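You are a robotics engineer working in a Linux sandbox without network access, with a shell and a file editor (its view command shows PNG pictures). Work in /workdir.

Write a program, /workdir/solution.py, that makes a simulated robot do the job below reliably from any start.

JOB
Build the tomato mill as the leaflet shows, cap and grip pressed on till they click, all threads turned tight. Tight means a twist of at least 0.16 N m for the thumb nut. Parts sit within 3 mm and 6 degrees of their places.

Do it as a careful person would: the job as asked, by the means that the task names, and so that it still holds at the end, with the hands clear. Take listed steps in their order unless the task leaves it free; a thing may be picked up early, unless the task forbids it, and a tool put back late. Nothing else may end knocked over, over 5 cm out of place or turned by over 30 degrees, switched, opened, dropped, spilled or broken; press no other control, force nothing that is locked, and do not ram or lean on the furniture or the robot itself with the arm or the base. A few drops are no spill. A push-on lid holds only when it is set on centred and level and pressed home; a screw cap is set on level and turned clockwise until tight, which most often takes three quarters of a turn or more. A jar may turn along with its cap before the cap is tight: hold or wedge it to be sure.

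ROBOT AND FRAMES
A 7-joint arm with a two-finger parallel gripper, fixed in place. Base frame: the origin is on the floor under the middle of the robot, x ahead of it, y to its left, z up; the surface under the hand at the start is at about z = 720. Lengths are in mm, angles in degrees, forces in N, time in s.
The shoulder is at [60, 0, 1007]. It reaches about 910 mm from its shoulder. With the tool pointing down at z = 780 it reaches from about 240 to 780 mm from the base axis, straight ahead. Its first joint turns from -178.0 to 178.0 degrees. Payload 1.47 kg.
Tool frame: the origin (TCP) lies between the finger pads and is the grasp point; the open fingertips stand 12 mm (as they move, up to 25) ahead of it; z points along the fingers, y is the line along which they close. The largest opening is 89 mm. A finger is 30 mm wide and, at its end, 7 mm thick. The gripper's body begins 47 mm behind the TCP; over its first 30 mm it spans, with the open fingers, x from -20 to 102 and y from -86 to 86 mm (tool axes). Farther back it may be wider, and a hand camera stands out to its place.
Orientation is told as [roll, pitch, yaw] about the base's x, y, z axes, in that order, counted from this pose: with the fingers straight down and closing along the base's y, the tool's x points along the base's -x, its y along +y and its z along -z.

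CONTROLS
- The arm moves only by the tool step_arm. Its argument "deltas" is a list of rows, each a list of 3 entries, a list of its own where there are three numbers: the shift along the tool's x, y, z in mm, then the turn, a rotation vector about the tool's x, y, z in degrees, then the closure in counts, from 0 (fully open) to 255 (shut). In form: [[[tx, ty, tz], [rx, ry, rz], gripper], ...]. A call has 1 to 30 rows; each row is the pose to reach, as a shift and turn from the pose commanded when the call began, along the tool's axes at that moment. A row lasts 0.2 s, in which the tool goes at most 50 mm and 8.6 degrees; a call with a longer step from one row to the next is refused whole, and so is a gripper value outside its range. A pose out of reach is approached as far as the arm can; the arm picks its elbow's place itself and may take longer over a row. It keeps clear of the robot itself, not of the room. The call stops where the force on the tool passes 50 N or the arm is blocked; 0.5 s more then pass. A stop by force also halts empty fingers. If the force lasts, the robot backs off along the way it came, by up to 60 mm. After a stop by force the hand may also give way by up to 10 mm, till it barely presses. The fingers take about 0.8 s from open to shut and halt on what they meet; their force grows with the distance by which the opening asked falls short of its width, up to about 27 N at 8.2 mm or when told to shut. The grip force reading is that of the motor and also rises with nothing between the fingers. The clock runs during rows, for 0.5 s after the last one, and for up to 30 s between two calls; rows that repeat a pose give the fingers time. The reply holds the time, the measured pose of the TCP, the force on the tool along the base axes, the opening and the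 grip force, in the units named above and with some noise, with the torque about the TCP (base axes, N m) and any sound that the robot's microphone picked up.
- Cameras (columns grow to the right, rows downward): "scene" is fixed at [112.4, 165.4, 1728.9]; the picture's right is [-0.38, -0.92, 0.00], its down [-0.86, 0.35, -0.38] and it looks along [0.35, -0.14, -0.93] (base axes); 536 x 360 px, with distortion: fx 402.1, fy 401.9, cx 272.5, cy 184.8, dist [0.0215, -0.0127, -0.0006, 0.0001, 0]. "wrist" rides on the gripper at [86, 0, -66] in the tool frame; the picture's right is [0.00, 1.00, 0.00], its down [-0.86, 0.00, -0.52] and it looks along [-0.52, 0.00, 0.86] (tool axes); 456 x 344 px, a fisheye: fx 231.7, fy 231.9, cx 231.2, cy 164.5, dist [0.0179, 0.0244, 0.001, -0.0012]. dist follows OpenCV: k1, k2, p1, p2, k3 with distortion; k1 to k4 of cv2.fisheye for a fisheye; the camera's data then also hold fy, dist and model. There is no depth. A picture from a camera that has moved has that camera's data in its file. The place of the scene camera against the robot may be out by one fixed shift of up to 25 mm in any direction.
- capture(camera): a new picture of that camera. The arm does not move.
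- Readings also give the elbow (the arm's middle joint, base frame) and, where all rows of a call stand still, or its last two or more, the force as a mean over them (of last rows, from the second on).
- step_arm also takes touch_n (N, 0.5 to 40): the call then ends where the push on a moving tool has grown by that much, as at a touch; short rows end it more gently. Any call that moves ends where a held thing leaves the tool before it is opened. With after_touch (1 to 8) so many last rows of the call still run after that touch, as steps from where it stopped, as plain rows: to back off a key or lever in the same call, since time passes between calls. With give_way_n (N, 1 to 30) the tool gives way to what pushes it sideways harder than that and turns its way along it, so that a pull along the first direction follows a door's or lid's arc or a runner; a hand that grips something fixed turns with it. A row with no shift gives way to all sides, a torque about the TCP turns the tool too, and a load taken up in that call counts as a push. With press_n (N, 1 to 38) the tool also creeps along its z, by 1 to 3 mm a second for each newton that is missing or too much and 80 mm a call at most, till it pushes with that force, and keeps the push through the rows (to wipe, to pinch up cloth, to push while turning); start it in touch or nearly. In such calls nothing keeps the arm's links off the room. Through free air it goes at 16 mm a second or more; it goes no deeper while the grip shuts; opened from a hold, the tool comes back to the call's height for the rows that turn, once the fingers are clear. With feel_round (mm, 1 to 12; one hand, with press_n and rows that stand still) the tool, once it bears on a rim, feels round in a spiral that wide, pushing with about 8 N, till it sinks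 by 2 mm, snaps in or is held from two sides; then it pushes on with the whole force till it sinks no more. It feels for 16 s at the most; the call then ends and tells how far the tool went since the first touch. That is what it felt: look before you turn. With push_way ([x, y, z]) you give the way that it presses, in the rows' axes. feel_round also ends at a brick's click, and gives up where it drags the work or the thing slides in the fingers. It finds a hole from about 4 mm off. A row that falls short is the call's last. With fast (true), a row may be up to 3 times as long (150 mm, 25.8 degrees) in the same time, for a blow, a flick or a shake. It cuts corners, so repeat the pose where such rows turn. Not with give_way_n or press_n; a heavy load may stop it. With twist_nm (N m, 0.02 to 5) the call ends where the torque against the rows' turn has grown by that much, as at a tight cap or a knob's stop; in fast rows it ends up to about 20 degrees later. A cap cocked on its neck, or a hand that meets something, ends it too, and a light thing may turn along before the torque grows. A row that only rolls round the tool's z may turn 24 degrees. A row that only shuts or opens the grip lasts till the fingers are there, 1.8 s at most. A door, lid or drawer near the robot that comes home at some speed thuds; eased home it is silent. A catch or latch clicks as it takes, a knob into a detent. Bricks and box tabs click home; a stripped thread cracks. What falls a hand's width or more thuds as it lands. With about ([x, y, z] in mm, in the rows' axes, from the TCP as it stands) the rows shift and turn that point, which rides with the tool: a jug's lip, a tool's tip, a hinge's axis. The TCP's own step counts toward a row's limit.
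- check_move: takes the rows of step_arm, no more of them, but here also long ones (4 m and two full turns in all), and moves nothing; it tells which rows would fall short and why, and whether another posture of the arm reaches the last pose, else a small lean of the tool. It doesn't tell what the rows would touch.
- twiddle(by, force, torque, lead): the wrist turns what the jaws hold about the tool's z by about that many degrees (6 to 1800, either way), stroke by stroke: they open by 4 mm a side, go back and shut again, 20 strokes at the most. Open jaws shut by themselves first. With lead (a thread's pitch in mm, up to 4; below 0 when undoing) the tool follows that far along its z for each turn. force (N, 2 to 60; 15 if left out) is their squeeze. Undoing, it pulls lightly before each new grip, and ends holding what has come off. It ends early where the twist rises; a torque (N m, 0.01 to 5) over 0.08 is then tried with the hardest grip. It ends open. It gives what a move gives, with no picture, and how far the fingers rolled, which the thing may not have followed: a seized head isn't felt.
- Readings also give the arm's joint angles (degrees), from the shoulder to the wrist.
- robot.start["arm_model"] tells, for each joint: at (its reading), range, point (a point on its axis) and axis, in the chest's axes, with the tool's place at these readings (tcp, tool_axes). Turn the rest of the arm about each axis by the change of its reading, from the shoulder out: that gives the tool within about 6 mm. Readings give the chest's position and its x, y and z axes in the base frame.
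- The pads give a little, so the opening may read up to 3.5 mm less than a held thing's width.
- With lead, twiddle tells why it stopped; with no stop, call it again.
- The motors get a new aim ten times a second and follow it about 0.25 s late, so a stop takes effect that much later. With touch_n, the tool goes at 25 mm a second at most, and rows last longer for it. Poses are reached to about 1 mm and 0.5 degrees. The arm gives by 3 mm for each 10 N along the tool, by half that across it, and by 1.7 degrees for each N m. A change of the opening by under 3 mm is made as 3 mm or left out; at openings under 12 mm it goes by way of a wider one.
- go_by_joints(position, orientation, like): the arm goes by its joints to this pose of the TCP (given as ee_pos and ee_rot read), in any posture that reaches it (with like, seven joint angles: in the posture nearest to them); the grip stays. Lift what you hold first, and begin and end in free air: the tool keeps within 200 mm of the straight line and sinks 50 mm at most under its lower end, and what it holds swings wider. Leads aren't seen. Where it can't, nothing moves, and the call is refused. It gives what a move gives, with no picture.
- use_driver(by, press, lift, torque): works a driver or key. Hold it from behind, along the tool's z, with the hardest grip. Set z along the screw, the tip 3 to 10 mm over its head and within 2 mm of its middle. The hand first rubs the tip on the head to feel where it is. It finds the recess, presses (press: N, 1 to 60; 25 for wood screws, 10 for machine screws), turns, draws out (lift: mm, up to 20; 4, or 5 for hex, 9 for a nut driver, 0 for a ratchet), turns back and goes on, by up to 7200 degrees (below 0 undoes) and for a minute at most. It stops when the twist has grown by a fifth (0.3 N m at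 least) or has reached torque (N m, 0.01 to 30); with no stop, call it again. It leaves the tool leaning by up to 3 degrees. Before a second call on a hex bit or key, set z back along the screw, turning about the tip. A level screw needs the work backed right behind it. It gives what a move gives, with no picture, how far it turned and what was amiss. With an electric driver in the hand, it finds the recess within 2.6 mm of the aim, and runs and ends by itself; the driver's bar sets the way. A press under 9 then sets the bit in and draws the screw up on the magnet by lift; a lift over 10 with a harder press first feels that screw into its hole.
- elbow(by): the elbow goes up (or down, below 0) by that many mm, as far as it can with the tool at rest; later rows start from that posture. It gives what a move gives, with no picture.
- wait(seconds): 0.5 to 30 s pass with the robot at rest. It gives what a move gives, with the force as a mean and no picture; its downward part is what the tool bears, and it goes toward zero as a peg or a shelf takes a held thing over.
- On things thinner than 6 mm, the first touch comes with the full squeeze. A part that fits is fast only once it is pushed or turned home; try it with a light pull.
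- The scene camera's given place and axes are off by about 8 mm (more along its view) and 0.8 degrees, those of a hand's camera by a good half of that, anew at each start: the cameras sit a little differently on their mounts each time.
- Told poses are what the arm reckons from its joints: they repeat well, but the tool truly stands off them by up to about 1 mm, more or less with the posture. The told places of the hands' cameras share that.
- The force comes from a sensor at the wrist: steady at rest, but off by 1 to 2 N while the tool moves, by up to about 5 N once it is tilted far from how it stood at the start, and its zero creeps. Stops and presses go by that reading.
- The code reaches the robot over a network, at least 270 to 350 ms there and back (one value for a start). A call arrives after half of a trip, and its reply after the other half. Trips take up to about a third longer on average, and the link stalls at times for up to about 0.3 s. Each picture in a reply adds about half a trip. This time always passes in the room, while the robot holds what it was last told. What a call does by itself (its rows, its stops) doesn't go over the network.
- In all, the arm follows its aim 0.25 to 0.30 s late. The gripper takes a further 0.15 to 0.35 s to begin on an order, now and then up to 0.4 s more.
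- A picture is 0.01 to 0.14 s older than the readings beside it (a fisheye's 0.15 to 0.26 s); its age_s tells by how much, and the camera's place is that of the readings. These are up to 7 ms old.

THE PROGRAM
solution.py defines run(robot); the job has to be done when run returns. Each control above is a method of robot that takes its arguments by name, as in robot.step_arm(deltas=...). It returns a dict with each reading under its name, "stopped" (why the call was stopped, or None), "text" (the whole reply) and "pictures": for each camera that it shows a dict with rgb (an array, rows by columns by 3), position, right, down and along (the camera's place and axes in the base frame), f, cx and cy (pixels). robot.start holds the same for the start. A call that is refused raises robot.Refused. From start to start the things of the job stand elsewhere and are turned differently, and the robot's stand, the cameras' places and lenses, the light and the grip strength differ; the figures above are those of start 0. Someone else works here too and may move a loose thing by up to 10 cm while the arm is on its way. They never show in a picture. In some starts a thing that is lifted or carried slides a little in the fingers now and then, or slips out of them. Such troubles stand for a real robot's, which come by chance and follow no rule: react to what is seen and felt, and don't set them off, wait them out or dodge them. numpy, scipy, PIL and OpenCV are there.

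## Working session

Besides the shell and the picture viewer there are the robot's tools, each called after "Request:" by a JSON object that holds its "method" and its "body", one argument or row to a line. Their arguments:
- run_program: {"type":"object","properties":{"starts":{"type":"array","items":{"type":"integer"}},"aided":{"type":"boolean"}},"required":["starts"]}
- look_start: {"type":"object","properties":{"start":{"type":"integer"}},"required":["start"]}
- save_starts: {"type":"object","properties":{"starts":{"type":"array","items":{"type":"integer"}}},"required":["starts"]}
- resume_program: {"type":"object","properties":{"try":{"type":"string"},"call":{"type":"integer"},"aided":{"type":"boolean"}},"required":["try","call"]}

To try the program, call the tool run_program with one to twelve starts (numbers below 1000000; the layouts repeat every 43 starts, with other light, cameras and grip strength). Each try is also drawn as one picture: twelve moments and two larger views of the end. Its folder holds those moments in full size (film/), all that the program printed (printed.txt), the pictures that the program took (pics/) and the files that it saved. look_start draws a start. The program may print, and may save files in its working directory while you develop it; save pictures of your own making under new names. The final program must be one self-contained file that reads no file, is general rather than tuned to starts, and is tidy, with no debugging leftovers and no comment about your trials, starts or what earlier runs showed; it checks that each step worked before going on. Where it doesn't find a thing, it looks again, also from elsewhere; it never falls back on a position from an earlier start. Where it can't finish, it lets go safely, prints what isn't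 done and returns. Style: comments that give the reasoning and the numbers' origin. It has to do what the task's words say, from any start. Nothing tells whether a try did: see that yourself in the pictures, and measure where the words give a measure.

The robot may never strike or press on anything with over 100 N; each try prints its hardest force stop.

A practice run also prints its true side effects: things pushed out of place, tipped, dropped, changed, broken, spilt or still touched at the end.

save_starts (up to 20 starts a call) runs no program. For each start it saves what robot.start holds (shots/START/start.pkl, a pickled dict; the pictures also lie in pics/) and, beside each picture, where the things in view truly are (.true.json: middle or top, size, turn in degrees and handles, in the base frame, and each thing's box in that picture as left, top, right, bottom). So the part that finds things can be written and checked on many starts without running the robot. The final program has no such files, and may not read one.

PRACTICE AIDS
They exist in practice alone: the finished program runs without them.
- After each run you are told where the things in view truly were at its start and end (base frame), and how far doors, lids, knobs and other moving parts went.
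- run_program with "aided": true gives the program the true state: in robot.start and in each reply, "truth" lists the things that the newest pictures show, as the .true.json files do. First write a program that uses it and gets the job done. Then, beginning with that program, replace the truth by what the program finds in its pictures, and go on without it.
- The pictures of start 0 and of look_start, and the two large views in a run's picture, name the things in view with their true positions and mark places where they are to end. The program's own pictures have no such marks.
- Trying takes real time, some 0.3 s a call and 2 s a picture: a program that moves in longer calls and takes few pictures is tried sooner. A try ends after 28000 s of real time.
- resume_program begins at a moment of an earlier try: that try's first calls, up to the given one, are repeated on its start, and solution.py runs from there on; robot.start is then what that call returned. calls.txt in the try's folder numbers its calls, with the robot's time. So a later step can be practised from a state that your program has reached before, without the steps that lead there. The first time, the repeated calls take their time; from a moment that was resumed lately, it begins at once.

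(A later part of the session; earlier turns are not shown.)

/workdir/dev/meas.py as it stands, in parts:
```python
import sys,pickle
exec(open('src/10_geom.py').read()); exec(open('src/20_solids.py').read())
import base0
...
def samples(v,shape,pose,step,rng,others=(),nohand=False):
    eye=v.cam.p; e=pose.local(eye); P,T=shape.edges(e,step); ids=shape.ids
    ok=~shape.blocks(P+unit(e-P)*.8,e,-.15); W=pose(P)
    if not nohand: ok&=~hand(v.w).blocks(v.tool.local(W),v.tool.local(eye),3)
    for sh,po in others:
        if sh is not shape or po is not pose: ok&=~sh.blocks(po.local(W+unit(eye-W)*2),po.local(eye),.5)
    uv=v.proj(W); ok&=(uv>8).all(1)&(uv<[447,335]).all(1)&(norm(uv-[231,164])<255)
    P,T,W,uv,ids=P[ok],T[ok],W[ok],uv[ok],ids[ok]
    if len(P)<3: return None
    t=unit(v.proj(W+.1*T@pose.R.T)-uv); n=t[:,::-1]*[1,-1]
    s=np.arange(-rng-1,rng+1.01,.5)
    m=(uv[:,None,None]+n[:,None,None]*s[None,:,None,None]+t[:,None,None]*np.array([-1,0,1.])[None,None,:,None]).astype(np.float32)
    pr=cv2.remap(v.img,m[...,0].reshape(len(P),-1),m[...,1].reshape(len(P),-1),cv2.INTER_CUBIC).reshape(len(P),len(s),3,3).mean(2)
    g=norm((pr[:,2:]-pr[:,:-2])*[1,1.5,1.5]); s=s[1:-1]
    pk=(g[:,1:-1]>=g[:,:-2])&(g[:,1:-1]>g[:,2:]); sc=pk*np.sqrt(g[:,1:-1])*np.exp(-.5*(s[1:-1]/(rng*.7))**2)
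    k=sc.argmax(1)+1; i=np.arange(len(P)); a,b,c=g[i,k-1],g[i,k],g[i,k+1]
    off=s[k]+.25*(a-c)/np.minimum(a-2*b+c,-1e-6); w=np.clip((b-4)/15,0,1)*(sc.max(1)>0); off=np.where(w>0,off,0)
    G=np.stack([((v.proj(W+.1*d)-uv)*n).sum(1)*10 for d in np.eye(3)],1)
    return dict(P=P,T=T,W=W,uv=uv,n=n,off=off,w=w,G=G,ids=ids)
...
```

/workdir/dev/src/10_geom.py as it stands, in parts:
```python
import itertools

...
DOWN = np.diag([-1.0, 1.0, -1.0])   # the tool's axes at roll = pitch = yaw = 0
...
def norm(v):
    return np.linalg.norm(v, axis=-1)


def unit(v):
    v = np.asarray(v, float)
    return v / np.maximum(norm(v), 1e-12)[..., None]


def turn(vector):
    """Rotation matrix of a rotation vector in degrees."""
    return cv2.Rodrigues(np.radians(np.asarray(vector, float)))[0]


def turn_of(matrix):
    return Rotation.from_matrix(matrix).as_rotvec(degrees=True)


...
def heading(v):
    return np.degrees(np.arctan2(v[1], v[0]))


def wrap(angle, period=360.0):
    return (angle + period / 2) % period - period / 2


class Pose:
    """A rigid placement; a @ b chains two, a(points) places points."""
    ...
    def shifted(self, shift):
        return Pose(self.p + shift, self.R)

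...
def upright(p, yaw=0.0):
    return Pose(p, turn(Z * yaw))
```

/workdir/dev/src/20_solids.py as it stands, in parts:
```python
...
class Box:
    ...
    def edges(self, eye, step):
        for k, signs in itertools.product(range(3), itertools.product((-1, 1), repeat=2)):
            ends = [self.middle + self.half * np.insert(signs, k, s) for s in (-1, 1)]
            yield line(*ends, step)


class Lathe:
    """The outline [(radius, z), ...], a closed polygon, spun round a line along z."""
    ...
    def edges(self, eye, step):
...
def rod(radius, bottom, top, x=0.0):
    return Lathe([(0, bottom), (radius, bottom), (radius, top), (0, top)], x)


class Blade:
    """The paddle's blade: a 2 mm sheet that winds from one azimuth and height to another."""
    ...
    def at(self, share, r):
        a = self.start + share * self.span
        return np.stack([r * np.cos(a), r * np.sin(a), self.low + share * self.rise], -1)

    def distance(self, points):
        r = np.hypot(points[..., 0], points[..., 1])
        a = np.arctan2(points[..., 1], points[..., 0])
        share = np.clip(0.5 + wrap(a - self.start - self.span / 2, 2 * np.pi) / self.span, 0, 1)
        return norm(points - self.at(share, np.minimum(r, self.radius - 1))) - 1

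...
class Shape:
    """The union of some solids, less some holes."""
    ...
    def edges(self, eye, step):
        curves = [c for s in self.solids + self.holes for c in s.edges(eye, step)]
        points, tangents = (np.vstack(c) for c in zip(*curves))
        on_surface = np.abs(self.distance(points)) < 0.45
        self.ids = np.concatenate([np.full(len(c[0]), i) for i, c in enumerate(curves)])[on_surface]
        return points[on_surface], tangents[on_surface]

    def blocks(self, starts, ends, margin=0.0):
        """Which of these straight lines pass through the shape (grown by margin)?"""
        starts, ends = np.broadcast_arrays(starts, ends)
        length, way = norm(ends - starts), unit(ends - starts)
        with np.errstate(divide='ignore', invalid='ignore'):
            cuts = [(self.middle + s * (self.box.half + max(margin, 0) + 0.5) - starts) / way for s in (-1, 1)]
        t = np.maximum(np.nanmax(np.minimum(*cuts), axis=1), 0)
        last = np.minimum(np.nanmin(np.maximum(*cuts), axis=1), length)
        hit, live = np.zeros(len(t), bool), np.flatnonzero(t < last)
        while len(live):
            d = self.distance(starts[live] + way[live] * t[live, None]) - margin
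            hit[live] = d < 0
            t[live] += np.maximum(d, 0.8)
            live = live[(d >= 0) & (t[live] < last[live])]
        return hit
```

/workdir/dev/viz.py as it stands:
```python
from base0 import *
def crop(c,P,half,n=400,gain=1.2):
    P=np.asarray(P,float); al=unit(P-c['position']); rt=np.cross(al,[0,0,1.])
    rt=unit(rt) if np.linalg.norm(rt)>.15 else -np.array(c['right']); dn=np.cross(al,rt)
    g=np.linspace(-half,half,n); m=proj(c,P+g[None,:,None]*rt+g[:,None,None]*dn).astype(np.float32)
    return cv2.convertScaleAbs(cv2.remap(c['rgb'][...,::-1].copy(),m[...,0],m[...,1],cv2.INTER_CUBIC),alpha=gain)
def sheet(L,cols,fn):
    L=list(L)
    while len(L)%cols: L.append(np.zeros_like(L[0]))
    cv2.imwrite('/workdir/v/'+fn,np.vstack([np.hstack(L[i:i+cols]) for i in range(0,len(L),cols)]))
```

View /workdir/v/a.png

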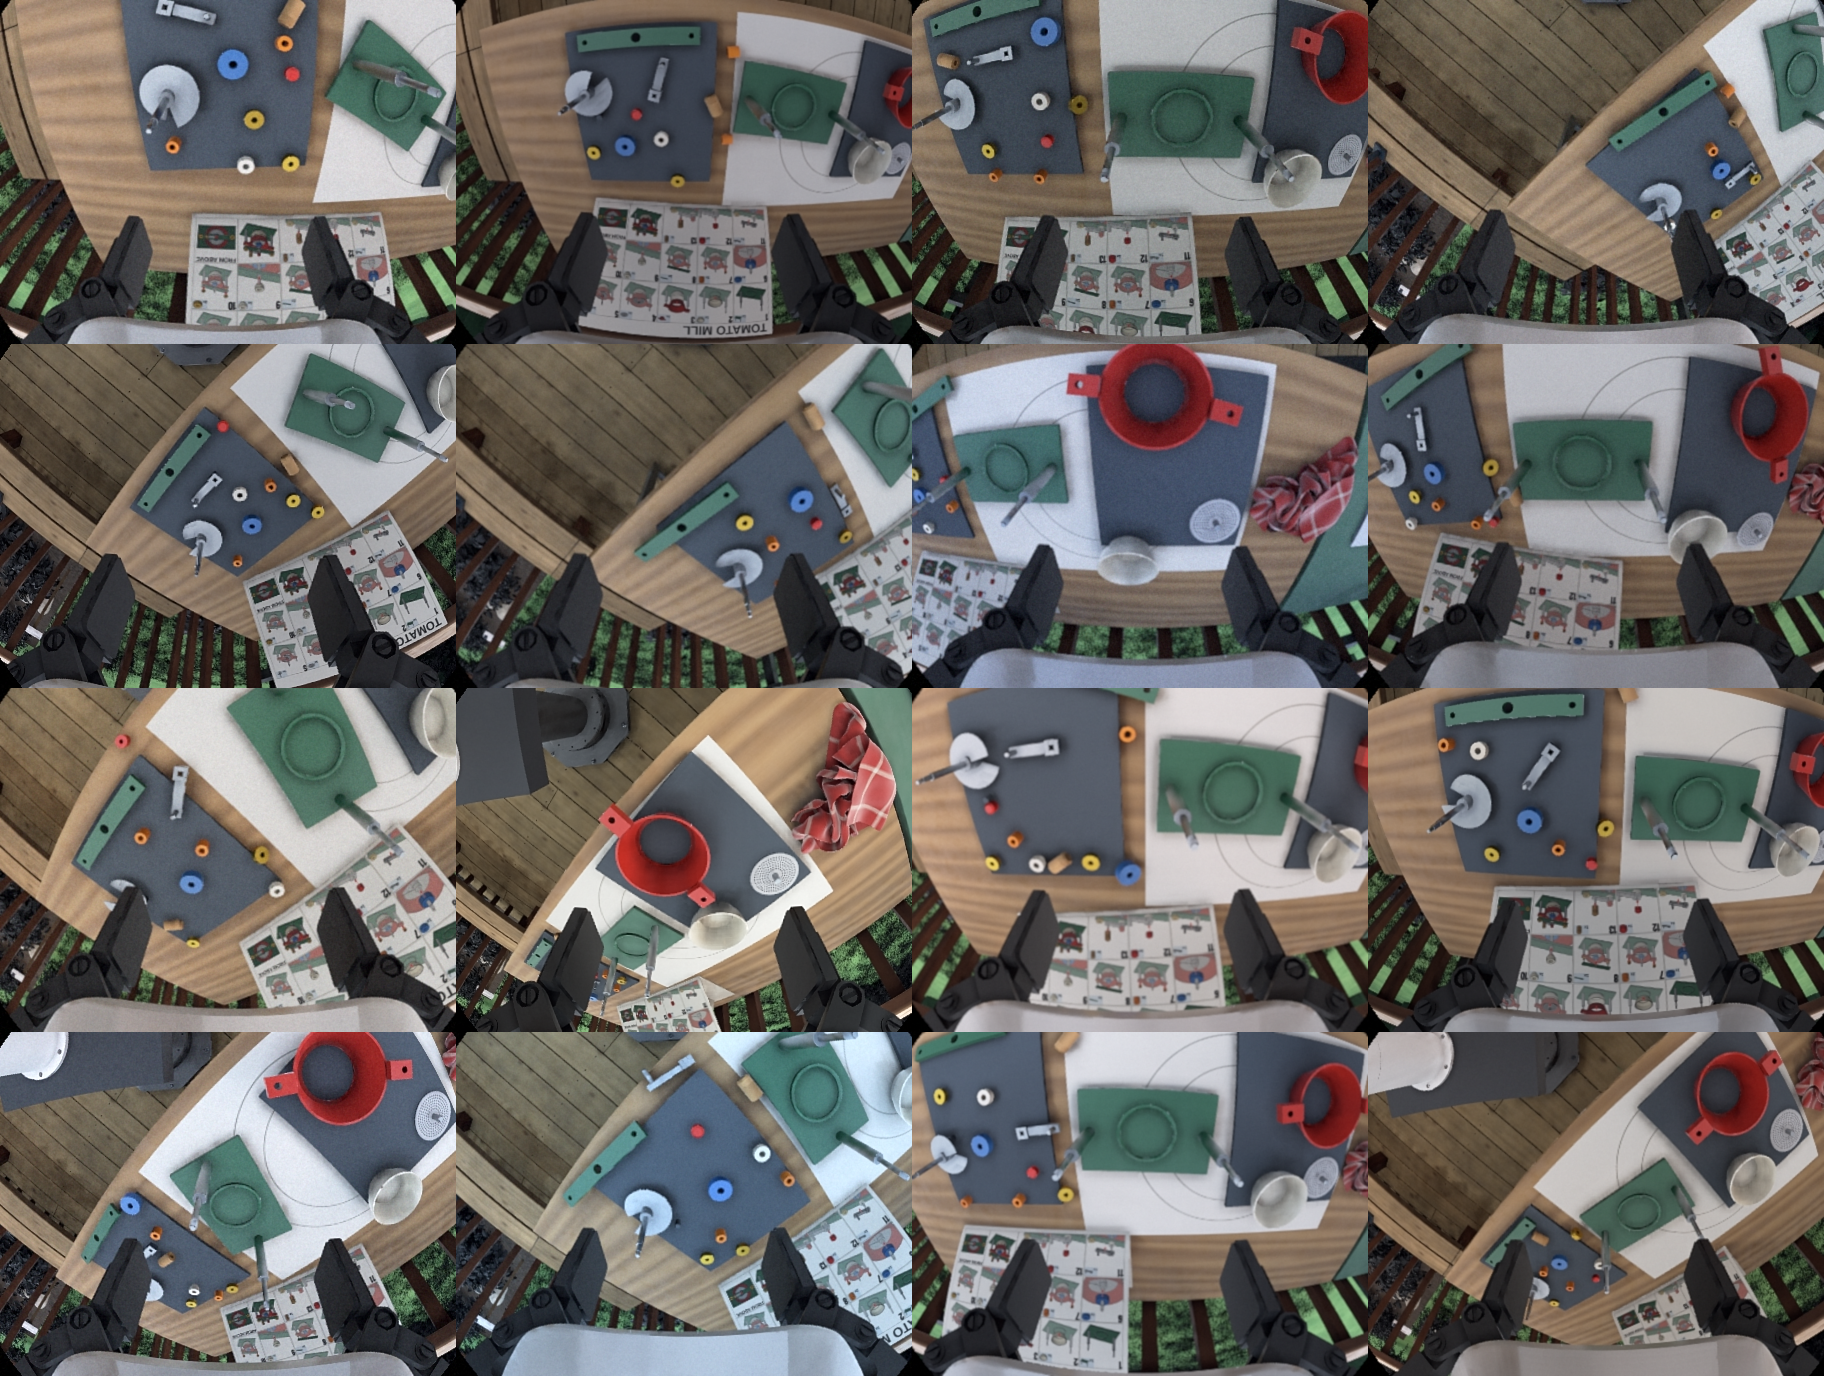

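```bash
cd /workdir/dev; python3 - <<'EOF'
s=open('src/20_solids.py').read()
s=s.replace("return norm(points - self.at(share, np.minimum(r, self.radius - 1))) - 1","return norm(points + Z - self.at(share, np.minimum(r, self.radius))) - 1")
s=s.replace("""        self.ids = np.concatenate([np.full(len(c[0]), i) for i, c in enumerate(curves)])[on_surface]
""","")
s=s.replace('''    def blocks(self''','''    def skin(self, step):
        """Points spread over the surface, about `step` mm apart."""
        axes = [np.arange(m - h - step / 2, m + h + step, step) for m, h in zip(self.middle, self.box.half)]
        grid = np.stack(np.meshgrid(*axes), -1).reshape(-1, 3)
        grid = grid[np.abs(self.distance(grid)) < 0.6 * step]
        slope = np.stack([self.distance(grid + e) - self.distance(grid - e) for e in 0.1 * np.eye(3)], -1)
        grid -= unit(slope) * self.distance(grid)[:, None]
        return np.vstack([grid, self.edges(self.middle, step)[0]])

    def blocks(self''')
open('src/20_solids.py','w').write(s)
s=open('meas.py').read().replace("ids=shape.ids","ids=np.zeros(len(P))"); open('meas.py','w').write(s)
EOF
cat > src/30_parts.py <<'EOF'
# ---------------------------------------------------------------- the kit
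# Sizes (mm) are those of the parts, measured in close pictures. Each part's
# origin is under its middle as it stands in the mill, z up.

TABLE = 720.0     # the surface under the hand
POST = 92.0       # the posts stand this far to either side of the mill's axis


def post(x):
    return Lathe([(0, 10), (9, 10), (9, 117), (4, 117), (4, 174.5), (3, 176.5), (0, 176.5)], x)


def tube(bore, radius, height):
    return Shape([Lathe([(bore, 0), (radius, 0), (radius, height), (bore, height)])])


SHAPES = {
    'stand': Shape([Box((-110, 110), (-70, 70), (0, 10)), post(-POST), post(POST),
                    Lathe([(43, 10), (47, 10), (47, 14.5), (43, 14.5)])]),
    'bowl': Shape([Lathe([(0, 0), (39, 0), (52, 25), (57, 51), (54.5, 51), (49.5, 25), (35, 3), (0, 3)])]),
    'hopper': Shape([Lathe([(43, 0), (53, 0), (53, 3), (69.5, 56), (66, 56), (49.5, 3), (43, 3)]),
                     Box((68, 106), (-13, 13), (50, 65.6)), Box((-106, -68), (-13, 13), (50, 65.6))],
                    [rod(4.6, 49.8, 65.8, x) for x in (-POST, POST)]),
    'sieve': Shape([Lathe([(0, 0), (48.5, 0), (48.5, 3), (6, 3), (6, 22.5), (0, 22.5)])]),
    'paddle': Shape([Lathe([(6.5, 0), (11, 0), (11, 26), (5, 26), (5, 101), (0, 101), (0, 21), (6.5, 21)]),
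                     Box((-3.3, 3.3), (-3.3, 3.3), (101, 115)), rod(2.9, 115, 125), Blade(44, 0, 330, 30.5, 3.5)]),
    'weight': tube(5.4, 20, 16),
    'sleeve': tube(4.5, 10, 20),
    'bar': Shape([Box((-106, 106), (-15, 15), (0, 10))],
                 [rod(4.6, -0.2, 10.2, -POST), rod(4.6, -0.2, 10.2, POST), rod(8.5, -0.2, 10.2)]),
    'bush': Shape([Lathe([(5.3, 0), (8, 0), (8, 10), (13, 10), (13, 20), (5.3, 20)])]),
    'nut': Shape([Lathe([(4.4, 0), (8.3, 0), (8.3, 4), (14, 4), (14, 15), (4.4, 15)])]),
    'crank': Shape([Box((-10, 10), (-10, 10), (0, 12.4)), Box((10, 68), (-7.8, 7.8), (0.3, 8.2)), rod(4, 8.2, 33.4, 60)],
                   [Box((-3.7, 3.7), (-3.7, 3.7), (-0.2, 12.6))]),
    'cap': Shape([Lathe([(3.2, 0), (9.4, 0), (9.4, 12.6), (6.5, 16), (0, 16), (0, 10), (3.2, 10)])]),
    'grip': Shape([Lathe([(4.2, 0), (11, 0), (11, 34), (8, 38), (0, 38), (0, 24), (4.2, 24)])]),
    'board': Shape([Box((-135, 135), (-160, 160), (0, 10))]),
    'leaflet': Shape([Box((-210, 210), (0, 297), (-3, 0))]),
}


class Thing:
    def __init__(self, kind, pose):
        self.kind, self.shape, self.pose = kind, SHAPES[kind], pose

    @property
    def middle(self):
        return self.pose(self.shape.middle)

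    def distance(self, points, within=60.0):
        """Least distance of these points from the thing, or `within` if that is less."""
        local = self.pose.local(points)
        local = local[(np.abs(local - self.shape.middle) < self.shape.box.half + within).all(1)]
        return self.shape.distance(local).min(initial=within)


EOF
cat > src/40_hand.py <<'EOF'
# ---------------------------------------------------------------- hand and arm

WIDEST = 88.8   # opening at 0 counts; it falls about evenly to nothing at 255


def tip_reach(width):
    """How far the fingertips stand ahead of the TCP: they swing on links of 55 mm."""
    return np.sqrt(55.0 ** 2 - (width / 2 - 8.9) ** 2) - 30.3


def pads(width):
    tip = tip_reach(width)
    return [Box((-15, 15), (s * width / 2, s * (width / 2 + 7)), (tip - 38, tip)) for s in (-1, 1)]


@functools.cache
def hand_shape(width):
    """Pads, fingers, knuckles, outer links and housing, in the tool frame."""
    tip, half, boxes = tip_reach(width), width / 2, pads(width)
    link = tip - 62 - 0.22 * width
    for s in (-1, 1):
        boxes += [Box((-9, 9), (s * (half + 7), s * (half + 13)), (tip - 45, tip - 10)),
                  Box((-16, 16), (s * (half + 2), s * (half + 22)), (tip - 58, tip - 39)),
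                  Box((-16, 16), (s * min(half + 2, 18), s * (half + 22)), (-50, min(tip - 52, -46))),
                  Box((-8, 8), (s * (half + 20), s * (half + 34)), (link - 15, (tip - 48 + link) / 2)),
                  Box((-8, 8), (s * (half + 30), s * (54 + 0.4 * width)), (link - 22, link + 3))]
    return Shape(boxes + [Box((-23, 23), (-54, 54), (-75, -47)), Box((-30, 30), (-54, 54), (-115, -75)),
                          Box((-40, 40), (-54, 54), (-290, -115))])


@functools.cache
def hand_points(width):
    """Points over the hand and its camera, dense enough that an 8 mm rod cannot hide between them."""
    camera = [Box((70, 110), (-13, 13), (-98, -60)), Box((30, 80), (-6, 6), (-130, -90))]
    points = []
    for box in hand_shape(width).solids + camera:
        step = 5.0 if box.half.max() < 25 else 7.5 if box.half.max() < 60 else 12.0
        grid = np.stack(np.meshgrid(*[np.linspace(-1, 1, int(np.ceil(2 * h / step)) + 1) for h in box.half]), -1)
        grid = grid.reshape(-1, 3)
        points.append(box.middle + box.half * grid[np.abs(grid).max(1) > 0.999])
    return np.vstack(points)


class Kinematics:
    """Forward and inverse kinematics from the arm model that the robot gives."""

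    def __init__(self, start):
        model = start['arm_model']
        chest = Pose(start['chest position'], np.array(start['chest axes']).T)
        self.at, self.range = np.array(model['at']), np.array(model['range'])
        self.points, self.axes = chest(model['point']), unit(np.array(model['axis']) @ chest.R.T)
        self.tool = chest @ Pose(model['tcp'], Rotation.from_matrix(np.array(model['tool_axes']).T).as_matrix())
        self.shoulder = self.points[1]

    def forward(self, q):
        """The tool's pose, and a point on each joint's axis with that axis."""
        R, p, points, axes = np.eye(3), np.zeros(3), [], []
        for point, axis, angle in zip(self.points, self.axes, q - self.at):
            points.append(R @ point + p)
            axes.append(R @ axis)
            R = R @ turn(axis * angle)
            p = points[-1] - R @ point
        return Pose(p, R) @ self.tool, np.array(points), np.array(axes)

    def inverse(self, pose, seed=None):
        """Joint angles with the elbow up and in the arm's plane, well inside the limits; or None."""
        if norm(pose(-247 * Z) - self.shoulder) > 725:    # 247 mm back to the wrist; 649 + 76 mm of arm
            return None
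        azimuth = heading(pose(-200 * Z) - self.shoulder)
        if seed is None:
            out = np.degrees(np.arctan2(pose.axis @ turn(Z * azimuth)[:, 0], -pose.axis[2]))
            yaw = Pose(R=pose.R @ DOWN).yaw
            seed = [azimuth, 15, 0, 110, 0, 55 - out, 180 - (yaw - azimuth) % 360]
        q = np.array(seed, float)
        ease = np.array([1, 1, 0.3, 1, 0.7, 1, 1])      # the third joint is to move least
        for _ in range(40):
            tool, points, axes = self.forward(q)
            error = np.r_[pose.p - tool.p, 200 * cv2.Rodrigues(pose.R @ tool.R.T)[0].ravel()]
            if norm(error) < 0.1:
                q[6] = wrap(q[6]) if abs(q[6]) > 180 else q[6]
                inside = (q > self.range[:, 0] + 8).all() and (q < self.range[:, 1] - 8).all()
                return q if inside and 22 < q[3] < 166 and abs(q[2]) < 45 and abs(q[4]) < 115 else None
            J = np.hstack([np.cross(axes, tool.p - points), 200 * axes]).T * ease
            move = np.degrees(ease * (J.T @ np.linalg.solve(J @ J.T + 25 * np.eye(6), error)))
            q += move * min(1, 25 / np.abs(move).max())
        return None

    def forearm(self, q):
        """Points on the middle line of forearm and wrist, which are about 60 mm thick around it."""
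        points = self.forward(q)[1]
        return np.vstack([np.linspace(points[3], points[4], 8), points[6:]])


def between(a, b, share):
    return Pose(a.p + (b.p - a.p) * share, a.R @ turn(turn_of(a.R.T @ b.R) * share))


class Arm:
    """The robot's controls in base-frame poses, with its latest readings."""

    def __init__(self, robot):
        self.robot, self.counts = robot, 0
        self.kinematics = Kinematics(robot.start)
        self.read(robot.start)

    def read(self, reply):
        self.reply, self.stopped, self.text = reply, reply.get('stopped'), reply['text']
        self.pose = Pose(reply['ee_pos'], Rotation.from_euler('xyz', reply['ee_rot'], degrees=True).as_matrix() @ DOWN)
        self.q, self.width = np.array(reply['joint angles']), reply['grip_width']
        self.force, self.torque = np.array(reply['wrist_force']), np.array(reply['ft_torque'])
        return not self.stopped

    def rows(self, poses):
        steps = [self.pose.inverse() @ pose for pose in poses]
        return [[step.p.tolist(), turn_of(step.R).tolist(), self.counts] for step in steps]

    def step(self, poses, **options):
        """One call through these poses; True unless something stopped it."""
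        return self.read(self.robot.step_arm(deltas=self.rows(poses), **options))

    def line(self, *goals, stride=40.0, **options):
        """Straight lines through the goals, at most `stride` mm a row."""
        poses = [self.pose]
        for goal in goals:
            start = poses[-1]
            rows = max(1, norm(goal.p - start.p) / stride, norm(turn_of(start.R.T @ goal.R)) / 7.5)
            poses += [between(start, goal, s) for s in np.linspace(0, 1, int(np.ceil(rows)) + 1)[1:]]
        return all(self.step(poses[k:k + 30], **options) for k in range(1, len(poses), 30))

    def by_joints(self, pose, q):
        angles = Rotation.from_matrix(pose.R @ DOWN).as_euler('xyz', degrees=True)
        return self.read(self.robot.go_by_joints(position=pose.p.tolist(), orientation=angles.tolist(), like=q.tolist()))

    def jaws(self, width):
        self.counts = int(round(255 * np.clip(1 - width / WIDEST, 0, 1)))
        self.step([self.pose])

    def wait(self, seconds=0.5):
        self.read(self.robot.wait(seconds=seconds))


EOF
sed -i 's/^import itertools/import functools\nimport itertools/' src/10_geom.py
cat > e2.py <<'EOF'
import pickle,time
NOM=Pose([86.5,0,-67.5],np.array([[0,1,0],[-.856,0,-.517],[-.517,0,.856]]).T/[1,1.00001,1.00001])
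NAMES={'mill stand':'stand','catch bowl':'bowl','red hopper':'hopper','sieve disc':'sieve','mill paddle':'paddle','press weight':'weight','orange sleeve':'sleeve','bridge bar':'bar','flanged bush':'bush','mill crank':'crank','thumb nut':'nut','red cap':'cap','wooden grip':'grip'}
def tool_at(p,az,out,rel): return Pose(p,turn(Z*az)@turn(-Y*out)@turn(Z*rel)@DOWN)
def run(robot):
    a=Arm(robot); K=a.kinematics; shots=[]; log=open('log.txt','w'); truth={}
    def shot(tag):
        o=robot.capture(camera='wrist'); c=dict(o['pictures']['wrist'],p=a.pose.p,R=a.pose.R,w=a.width,truth=o.get('truth'),tag=tag,q=a.q); shots.append(c)
        for t in c['truth']: truth[t['name'],tuple(t['centre'])]=t
    def jump(P):
        q=K.inverse(P)
        if q is None: print('noik',file=log); return False
        t0=a.reply['time_s']; dq=abs(q-a.q).max()
        try: a.by_joints(P,q)
        except robot.Refused as e: print('refused',e,q.round(),a.q.round(),file=log); return False
        print('jump %.0f deg %.1f s'%(dq,a.reply['time_s']-t0),(a.q-q).round(1),(a.pose.p-P.p).round(1),turn_of(P.R.T@a.pose.R).round(1),a.stopped,file=log); return True
    def view(az,r,z,out):
        T=tool_at([0,0,0],az,out,180); return T.shifted(K.shoulder*[1,1,0]+turn(Z*az)[:,0]*r+Z*z-T(NOM.p))
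    a.line(Pose([*a.pose.p[:2],1060],a.pose.R))
    az0=heading(a.pose.p-K.shoulder); jump(view(az0,430,1150,28))
    AZ=[-40,-5,30,65,100]
    for az in (AZ if az0<30 else AZ[::-1]):
        if abs(heading(a.pose.p-K.shoulder)-az)>60: jump(view((az+heading(a.pose.p-K.shoulder))/2,430,1150,28))
        jump(view(az,430,1150,28)); shot(('survey',az))
    st=[t for t in truth.values() if t['name']=='mill stand'][0]; c=np.array(st['centre']); az=heading(c-K.shoulder)
    for rel,out in ((180,25),(300,0),(60,0)):
        P=tool_at([c[0],c[1],975],az,out,rel)
        if abs(heading(a.pose.p-K.shoulder)-az)>60: jump(view((az+heading(a.pose.p-K.shoulder))/2,430,1150,28))
        if jump(P): shot(('stand',rel))
    odd=[t for t in truth.values() if t['name'] in NAMES and (t['tilt'] or t['name'] in ('mill paddle','mill crank'))]
    tall=[Thing('stand',upright([c[0],c[1],720],st['yaw']))]+[Thing('paddle',upright([*t['centre'][:2],730])) for t in truth.values() if t['name']=='mill paddle']
    lf=[t for t in truth.values() if t['name']=='mill leaflet']
    if lf:
        t=lf[0]; R=turn(Z*t['yaw']); tall.append(Thing('leaflet',Pose(np.array([*t['centre'][:2],722])+R@[0,-96,0],R@turn(X*63))))
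    for t in sorted(odd,key=lambda t:heading(np.array(t['centre'])-K.shoulder)):
        c=np.array(t['centre']); az=heading(c-K.shoulder); h=max(70,t['size'][0]*.7)+(40 if t['name']=='mill paddle' else 0); got=[]
        for extra,out in itertools.product((0,30,60,100),(0,15,30,40)):
            got=[]
            for rel in range(30,331,30):
                P=tool_at(c,az,out,rel); P=P.shifted(-P.axis*(h+extra))
                if K.inverse(P) is not None and min(x.distance(P(hand_points(88))) for x in tall)>15: got.append((rel,P))
            pairs=[(abs(abs(u[0]-v[0])-105)+abs(u[0]+v[0]-360)*.1,u,v) for u in got for v in got if 60<=v[0]-u[0]<=270]
            if pairs: break
        if not pairs: print('no view',t['name'],file=log); continue
        _,u,v=min(pairs,key=lambda x:x[0])
        for rel,P in (u,v):
            ok=rel==v[0] and all(min(x.distance(between(a.pose,P,s)(hand_points(88))) for x in tall)>12 for s in np.linspace(0,1,12)) and v[0]-u[0]<170
            if not ok:
                def high(T):
                    T=Pose([*T.p[:2],960],T.R)
                    for k in range(30):
                        if K.inverse(T) is not None: break
                        T=T.shifted(-10*unit((T.p-K.shoulder)*[1,1,0]))
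                    return T
                if a.pose.p[2]<950: a.line(high(a.pose))
                if abs(heading(a.pose.p-K.shoulder)-az)>60: jump(view((az+heading(a.pose.p-K.shoulder))/2,430,1100,28))
                if not jump(high(P)): break
            a.line(P); shot((t['name'],t['centre']))
            print(t['name'],rel,out,extra,(a.pose.p-P.p).round(1),a.q.round(),a.stopped,file=log)
    pickle.dump(shots,open('shots.pkl','wb')); log.close()
EOF
cat src/[1-4]*.py e2.py > ../solution.py; python3 -c "
exec(open('../solution.py').read())
d=pickle.load(open('../shots/0/start.pkl','rb')); K=Kinematics(d)
t=time.time()
for r,out,rel in [(250,0,180),(300,0,30),(450,45,180),(450,-45,180),(700,0,180),(720,0,180),(835,30,180),(835,40,60),(500,30,90)]:
    q=K.inverse(tool_at([60+r,0,755],0,out,rel)); print(r,out,rel,None if q is None else q.round())
for r,lat in [(300,45),(450,45),(600,45),(700,30)]:
    q=K.inverse(Pose([60+r,0,755],turn(X*lat)@turn(Z*150)@DOWN)); print(r,lat,None if q is None else q.round())
print(time.time()-t,len(hand_points(88)))
"
```

```text
250 0 180 None
300 0 30 [  0.  -2.   0. 164.   0.  19. 150.]
450 45 180 [ -0.  32.   0. 157.   0. -54.  -0.]
450 -45 180 [ 0. 51. -0. 80. -0. 94. -0.]
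700 0 180 [ 0. 63. -0. 55. -0. 62. -0.]
720 0 180 [ 0. 73. -0. 37. -0. 70. -0.]
835 30 180 None
835 40 60 [  0.  74.  -0.  52.  -0.  14. 120.]
500 30 90 [  0.  24.  -0. 144.   0. -19.  90.]
300 45 [-26.  13.   2. 148.  52.  54. -39.]
450 45 [-21.  30.   3. 121.  50.  58. -26.]
600 45 [-17.  51.   4.  83.  45.  67. -11.]
700 30 [-10.  70.   3.  45.  28.  72.  10.]
0.01778244972229004 3606
```

Request:
{"method": "run_program", "body": {
  "starts": [26,36,39],
  "aided": true
}}

```text
start 26: the program ran to its end; ended at 67 s after 36 calls; force stops 0; side effects: none; picture: runs/009_start26/film.png
truly, at the start (base frame, mm): mill stand middle [542.0, 342.0, 808.0], turned -42.0 degrees; catch bowl middle [435.0, 533.0, 755.0], turned -42.0 degrees; red hopper middle [264.0, 438.0, 762.0], turned 42.0 degrees; sieve disc middle [333.0, 638.0, 741.0], turned -42.0 degrees; mill paddle middle [772.0, 5.0, 792.0], turned 151.0 degrees; press weight middle [885.0, 126.0, 738.0], turned 175.0 degrees; orange sleeve middle [688.0, 235.0, 740.0], turned -82.0 degrees; orange sleeve middle [776.0, 247.0, 740.0], turned -44.0 degrees; bridge bar middle [638.0, 19.0, 735.0], turned -44.0 degrees; flanged bush middle [690.0, 59.0, 740.0], turned 11.0 degrees; mill crank middle [742.0, 157.0, 747.0], turned 64.0 degrees; thumb nut middle [722.0, 275.0, 737.0], turned -52.0 degrees; thumb nut middle [578.0, 148.0, 737.0], turned 110.0 degrees; red cap middle [707.0, 191.0, 738.0], turned 118.0 degrees; wooden grip middle [545.0, 136.0, 736.0], turned 92.0 degrees; hopper board middle [326.0, 510.0, 725.0], turned -42.0 degrees
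truly, at the end (base frame, mm): mill stand middle [542.0, 342.0, 808.0], turned -42.0 degrees; catch bowl middle [435.0, 533.0, 755.0], turned -42.0 degrees; red hopper middle [264.0, 438.0, 762.0], turned 42.0 degrees; sieve disc middle [333.0, 638.0, 741.0], turned -42.0 degrees; mill paddle middle [772.0, 5.0, 792.0], turned 151.0 degrees; press weight middle [885.0, 126.0, 738.0], turned 175.0 degrees; orange sleeve middle [688.0, 235.0, 740.0], turned -82.0 degrees; orange sleeve middle [776.0, 247.0, 740.0], turned -44.0 degrees; bridge bar middle [638.0, 19.0, 735.0], turned -44.0 degrees; flanged bush middle [690.0, 59.0, 740.0], turned 11.0 degrees; mill crank middle [742.0, 157.0, 747.0], turned 64.0 degrees; thumb nut middle [722.0, 275.0, 737.0], turned -52.0 degrees; thumb nut middle [578.0, 148.0, 737.0], turned 110.0 degrees; red cap middle [707.0, 191.0, 738.0], turned 118.0 degrees; wooden grip middle [545.0, 136.0, 736.0], turned 92.0 degrees; mill parts board middle [731.0, 117.0, 733.0], turned -44.0 degrees

start 36: the program ran to its end; ended at 104 s after 55 calls; force stops 0; side effects: none; picture: runs/009_start36/film.png
truly, at the start (base frame, mm): mill stand middle [376.0, 320.0, 808.0], turned -136.0 degrees; catch bowl middle [336.0, 529.0, 752.0], turned 35.0 degrees; red hopper middle [90.0, 443.0, 762.0], turned 5.0 degrees; sieve disc middle [217.0, 727.0, 739.0], turned -138.0 degrees; mill paddle middle [591.0, 45.0, 792.0], turned -35.0 degrees; press weight middle [548.0, 172.0, 738.0], turned 127.0 degrees; orange sleeve middle [526.0, 290.0, 740.0], turned -50.0 degrees; orange sleeve middle [651.0, 181.0, 740.0], turned -141.0 degrees; bridge bar middle [511.0, -35.0, 732.0], turned 130.0 degrees; flanged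 bush middle [479.0, 233.0, 740.0], turned -43.0 degrees; mill crank middle [353.0, 86.0, 729.0], turned -57.0 degrees; thumb nut middle [713.0, 158.0, 737.0], turned -167.0 degrees; thumb nut middle [690.0, 231.0, 737.0], turned -170.0 degrees; red cap middle [448.0, 132.0, 738.0], turned -67.0 degrees; wooden grip middle [380.0, 208.0, 731.0], turned 134.0 degrees; mill parts board middle [562.0, 152.0, 733.0], turned -45.0 degrees
truly, at the end (base frame, mm): mill stand middle [376.0, 320.0, 808.0], turned -136.0 degrees; catch bowl middle [337.0, 529.0, 752.0], turned 35.0 degrees; red hopper middle [90.0, 443.0, 762.0], turned 5.0 degrees; sieve disc middle [258.0, 752.0, 731.0], turned -137.0 degrees; mill paddle middle [591.0, 45.0, 792.0], turned -35.0 degrees; press weight middle [548.0, 172.0, 738.0], turned 127.0 degrees; orange sleeve middle [526.0, 290.0, 740.0], turned -50.0 degrees; orange sleeve middle [651.0, 181.0, 740.0], turned -141.0 degrees; bridge bar middle [511.0, -35.0, 732.0], turned 130.0 degrees; flanged bush middle [479.0, 233.0, 740.0], turned -43.0 degrees; mill crank middle [353.0, 86.0, 729.0], turned -57.0 degrees; thumb nut middle [713.0, 158.0, 737.0], turned -167.0 degrees; thumb nut middle [690.0, 231.0, 737.0], turned -170.0 degrees; red cap middle [448.0, 132.0, 738.0], turned -67.0 degrees; wooden grip middle [380.0, 208.0, 731.0], turned 134.0 degrees; hopper board middle [147.0, 554.0, 725.0], turned -45.0 degrees

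start 39: the program ran to its end; ended at 81 s after 44 calls; force stops 0; side effects: none; picture: runs/009_start39/film.png
truly, at the start (base frame, mm): mill stand middle [405.0, 404.0, 808.0], turned -51.0 degrees; catch bowl middle [303.0, 628.0, 755.0], turned -43.0 degrees; red hopper middle [144.0, 539.0, 762.0], turned -42.0 degrees; sieve disc middle [201.0, 722.0, 741.0], turned -42.0 degrees; mill paddle middle [658.0, 134.0, 792.0], turned -45.0 degrees; press weight middle [554.0, 219.0, 738.0], turned -33.0 degrees; orange sleeve middle [650.0, 238.0, 740.0], turned -101.0 degrees; orange sleeve middle [590.0, 173.0, 740.0], turned 131.0 degrees; bridge bar middle [502.0, 92.0, 735.0], turned -45.0 degrees; flanged bush middle [554.0, 320.0, 740.0], turned 108.0 degrees; mill crank middle [584.0, 95.0, 747.0], turned 120.0 degrees; thumb nut middle [465.0, 266.0, 734.0], turned -137.0 degrees; thumb nut middle [740.0, 180.0, 737.0], turned -21.0 degrees; red cap middle [617.0, 309.0, 738.0], turned -54.0 degrees; wooden grip middle [474.0, 183.0, 741.0], turned 49.0 degrees; hopper board middle [194.0, 595.0, 725.0], turned -42.0 degrees
truly, at the end (base frame, mm): mill stand middle [405.0, 404.0, 808.0], turned -51.0 degrees; catch bowl middle [303.0, 628.0, 755.0], turned -43.0 degrees; red hopper middle [144.0, 539.0, 762.0], turned -42.0 degrees; sieve disc middle [201.0, 722.0, 741.0], turned -42.0 degrees; mill paddle middle [658.0, 134.0, 792.0], turned -45.0 degrees; press weight middle [554.0, 219.0, 738.0], turned -33.0 degrees; orange sleeve middle [650.0, 238.0, 740.0], turned -101.0 degrees; orange sleeve middle [590.0, 173.0, 740.0], turned 131.0 degrees; bridge bar middle [502.0, 92.0, 735.0], turned -45.0 degrees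; flanged bush middle [554.0, 320.0, 740.0], turned 108.0 degrees; mill crank middle [584.0, 95.0, 747.0], turned 120.0 degrees; thumb nut middle [465.0, 266.0, 734.0], turned -137.0 degrees; thumb nut middle [740.0, 180.0, 737.0], turned -21.0 degrees; red cap middle [617.0, 309.0, 738.0], turned -54.0 degrees; wooden grip middle [474.0, 183.0, 741.0], turned 49.0 degrees; mill parts board middle [597.0, 187.0, 733.0], turned -45.0 degrees
```

```bash
cd /workdir/runs; ls; cat 009_start26/log.txt | cut -c1-150; grep -h -E "refused|noik|no view" 01[01]*/log.txt | cut -c1-250
```

```text
004_start4
005_start0
006_start0
007_start7
008_start42
009_start26
009_start36
009_start39
jump 103 deg 3.1 s [-1.4  0.1  1.1 -0.2  1.5  0.2 -1.1] [ 0.2 -0.1 -0.3] [ 0.1 -0.2  0.1] None
jump 24 deg 1.6 s [-2.2  0.2  2.1 -0.2  1.5  0.3 -0.9] [-0.2 -0.1 -0.3] [-0.4 -0.2  0.1] None
jump 33 deg 2.5 s [-1.1 -0.   0.8  0.   1.2 -0.  -1.1] [ 0.5 -0.3 -0.4] [ 0.1 -0.  -0.1] None
jump 34 deg 2.4 s [-0.5  0.1  0.3 -0.1  0.5  0.1 -0.6] [ 0.4 -0.4 -0.4] [ 0.1 -0.1 -0.1] None
jump 35 deg 2.4 s [ 0.1 -0.1 -0.2  0.1 -0.1 -0.1  0.1] [ 0.1 -0.4  0.4] [0.1 0.2 0.1] None
jump 35 deg 2.4 s [ 1.  -0.  -1.  -0.1 -0.6  0.2  0.5] [-0.2 -0.2 -0.1] [ 0.3 -0.1  0.1] None
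jump 37 deg 2.4 s [-0.2 -0.1  0.4  0.1 -0.2 -0.1  0.3] [-0.2  0.2 -0.3] [-0.3  0.1  0. ] None
jump 47 deg 2.3 s [ 1.2 -0.  -1.1  0.1  0.3 -0.2  0. ] [-0.3  0.5 -0.4] [0.  0.1 0.1] None
jump 120 deg 3.9 s [-0.3 -0.1  0.5  0.2 -0.5 -0.2  0.4] [ 0.4 -0.6 -0.2] [ 0.1 -0.3  0. ] None
jump 240 deg 6.4 s [ 1.  -0.2 -1.2  0.3  0.6 -0.3 -0.6] [-0.1 -0.1  0. ] [ 0.1 -0.2 -0.3] None
jump 59 deg 2.9 s [ 1.4 -0.  -1.9  0.1  1.2 -0.1 -0.6] [ 0.1 -0.4 -0.1] [0.  0.1 0. ] None
mill paddle 120 15 0 [-0.1  0.9  0.5] [ 2. 35. -2. 85.  1. 46. 59.] None
mill paddle 240 15 0 [-0.6 -0.1 -0.5] [-16.  37.  22.  84. -17.  47. -50.] None
jump 112 deg 3.4 s [-1.1 -0.1  3.7  0.1 -3.1 -0.1  0.8] [0.4 0.2 0.6] [ 0.1  0.1 -0.1] None
mill crank 120 0 0 [-1.2 -0.9 -1.1] [13. 58. -0. 54.  0. 68. 60.] None
mill crank 240 0 0 [0.1 0.4 0.1] [  4.  60.  18.  52. -17.  70. -53.] None
jump 116 deg 4.1 s [-4.   0.1  4.2 -0.2 -0.5  0.4  0.4] [-0.1 -0.1  0.3] [-0.1 -0.1  0. ] None
wooden grip 120 0 0 [ 0.1  0.6 -0.3] [ 15.  20.   0. 120.  -0.  40.  60.] None
wooden grip 240 0 0 [ 0.4  0.2 -0.1] [ -3.  21.  19. 120. -11.  40. -52.] Nonegrep: 01[01]*/log.txt: No such file or directory
```

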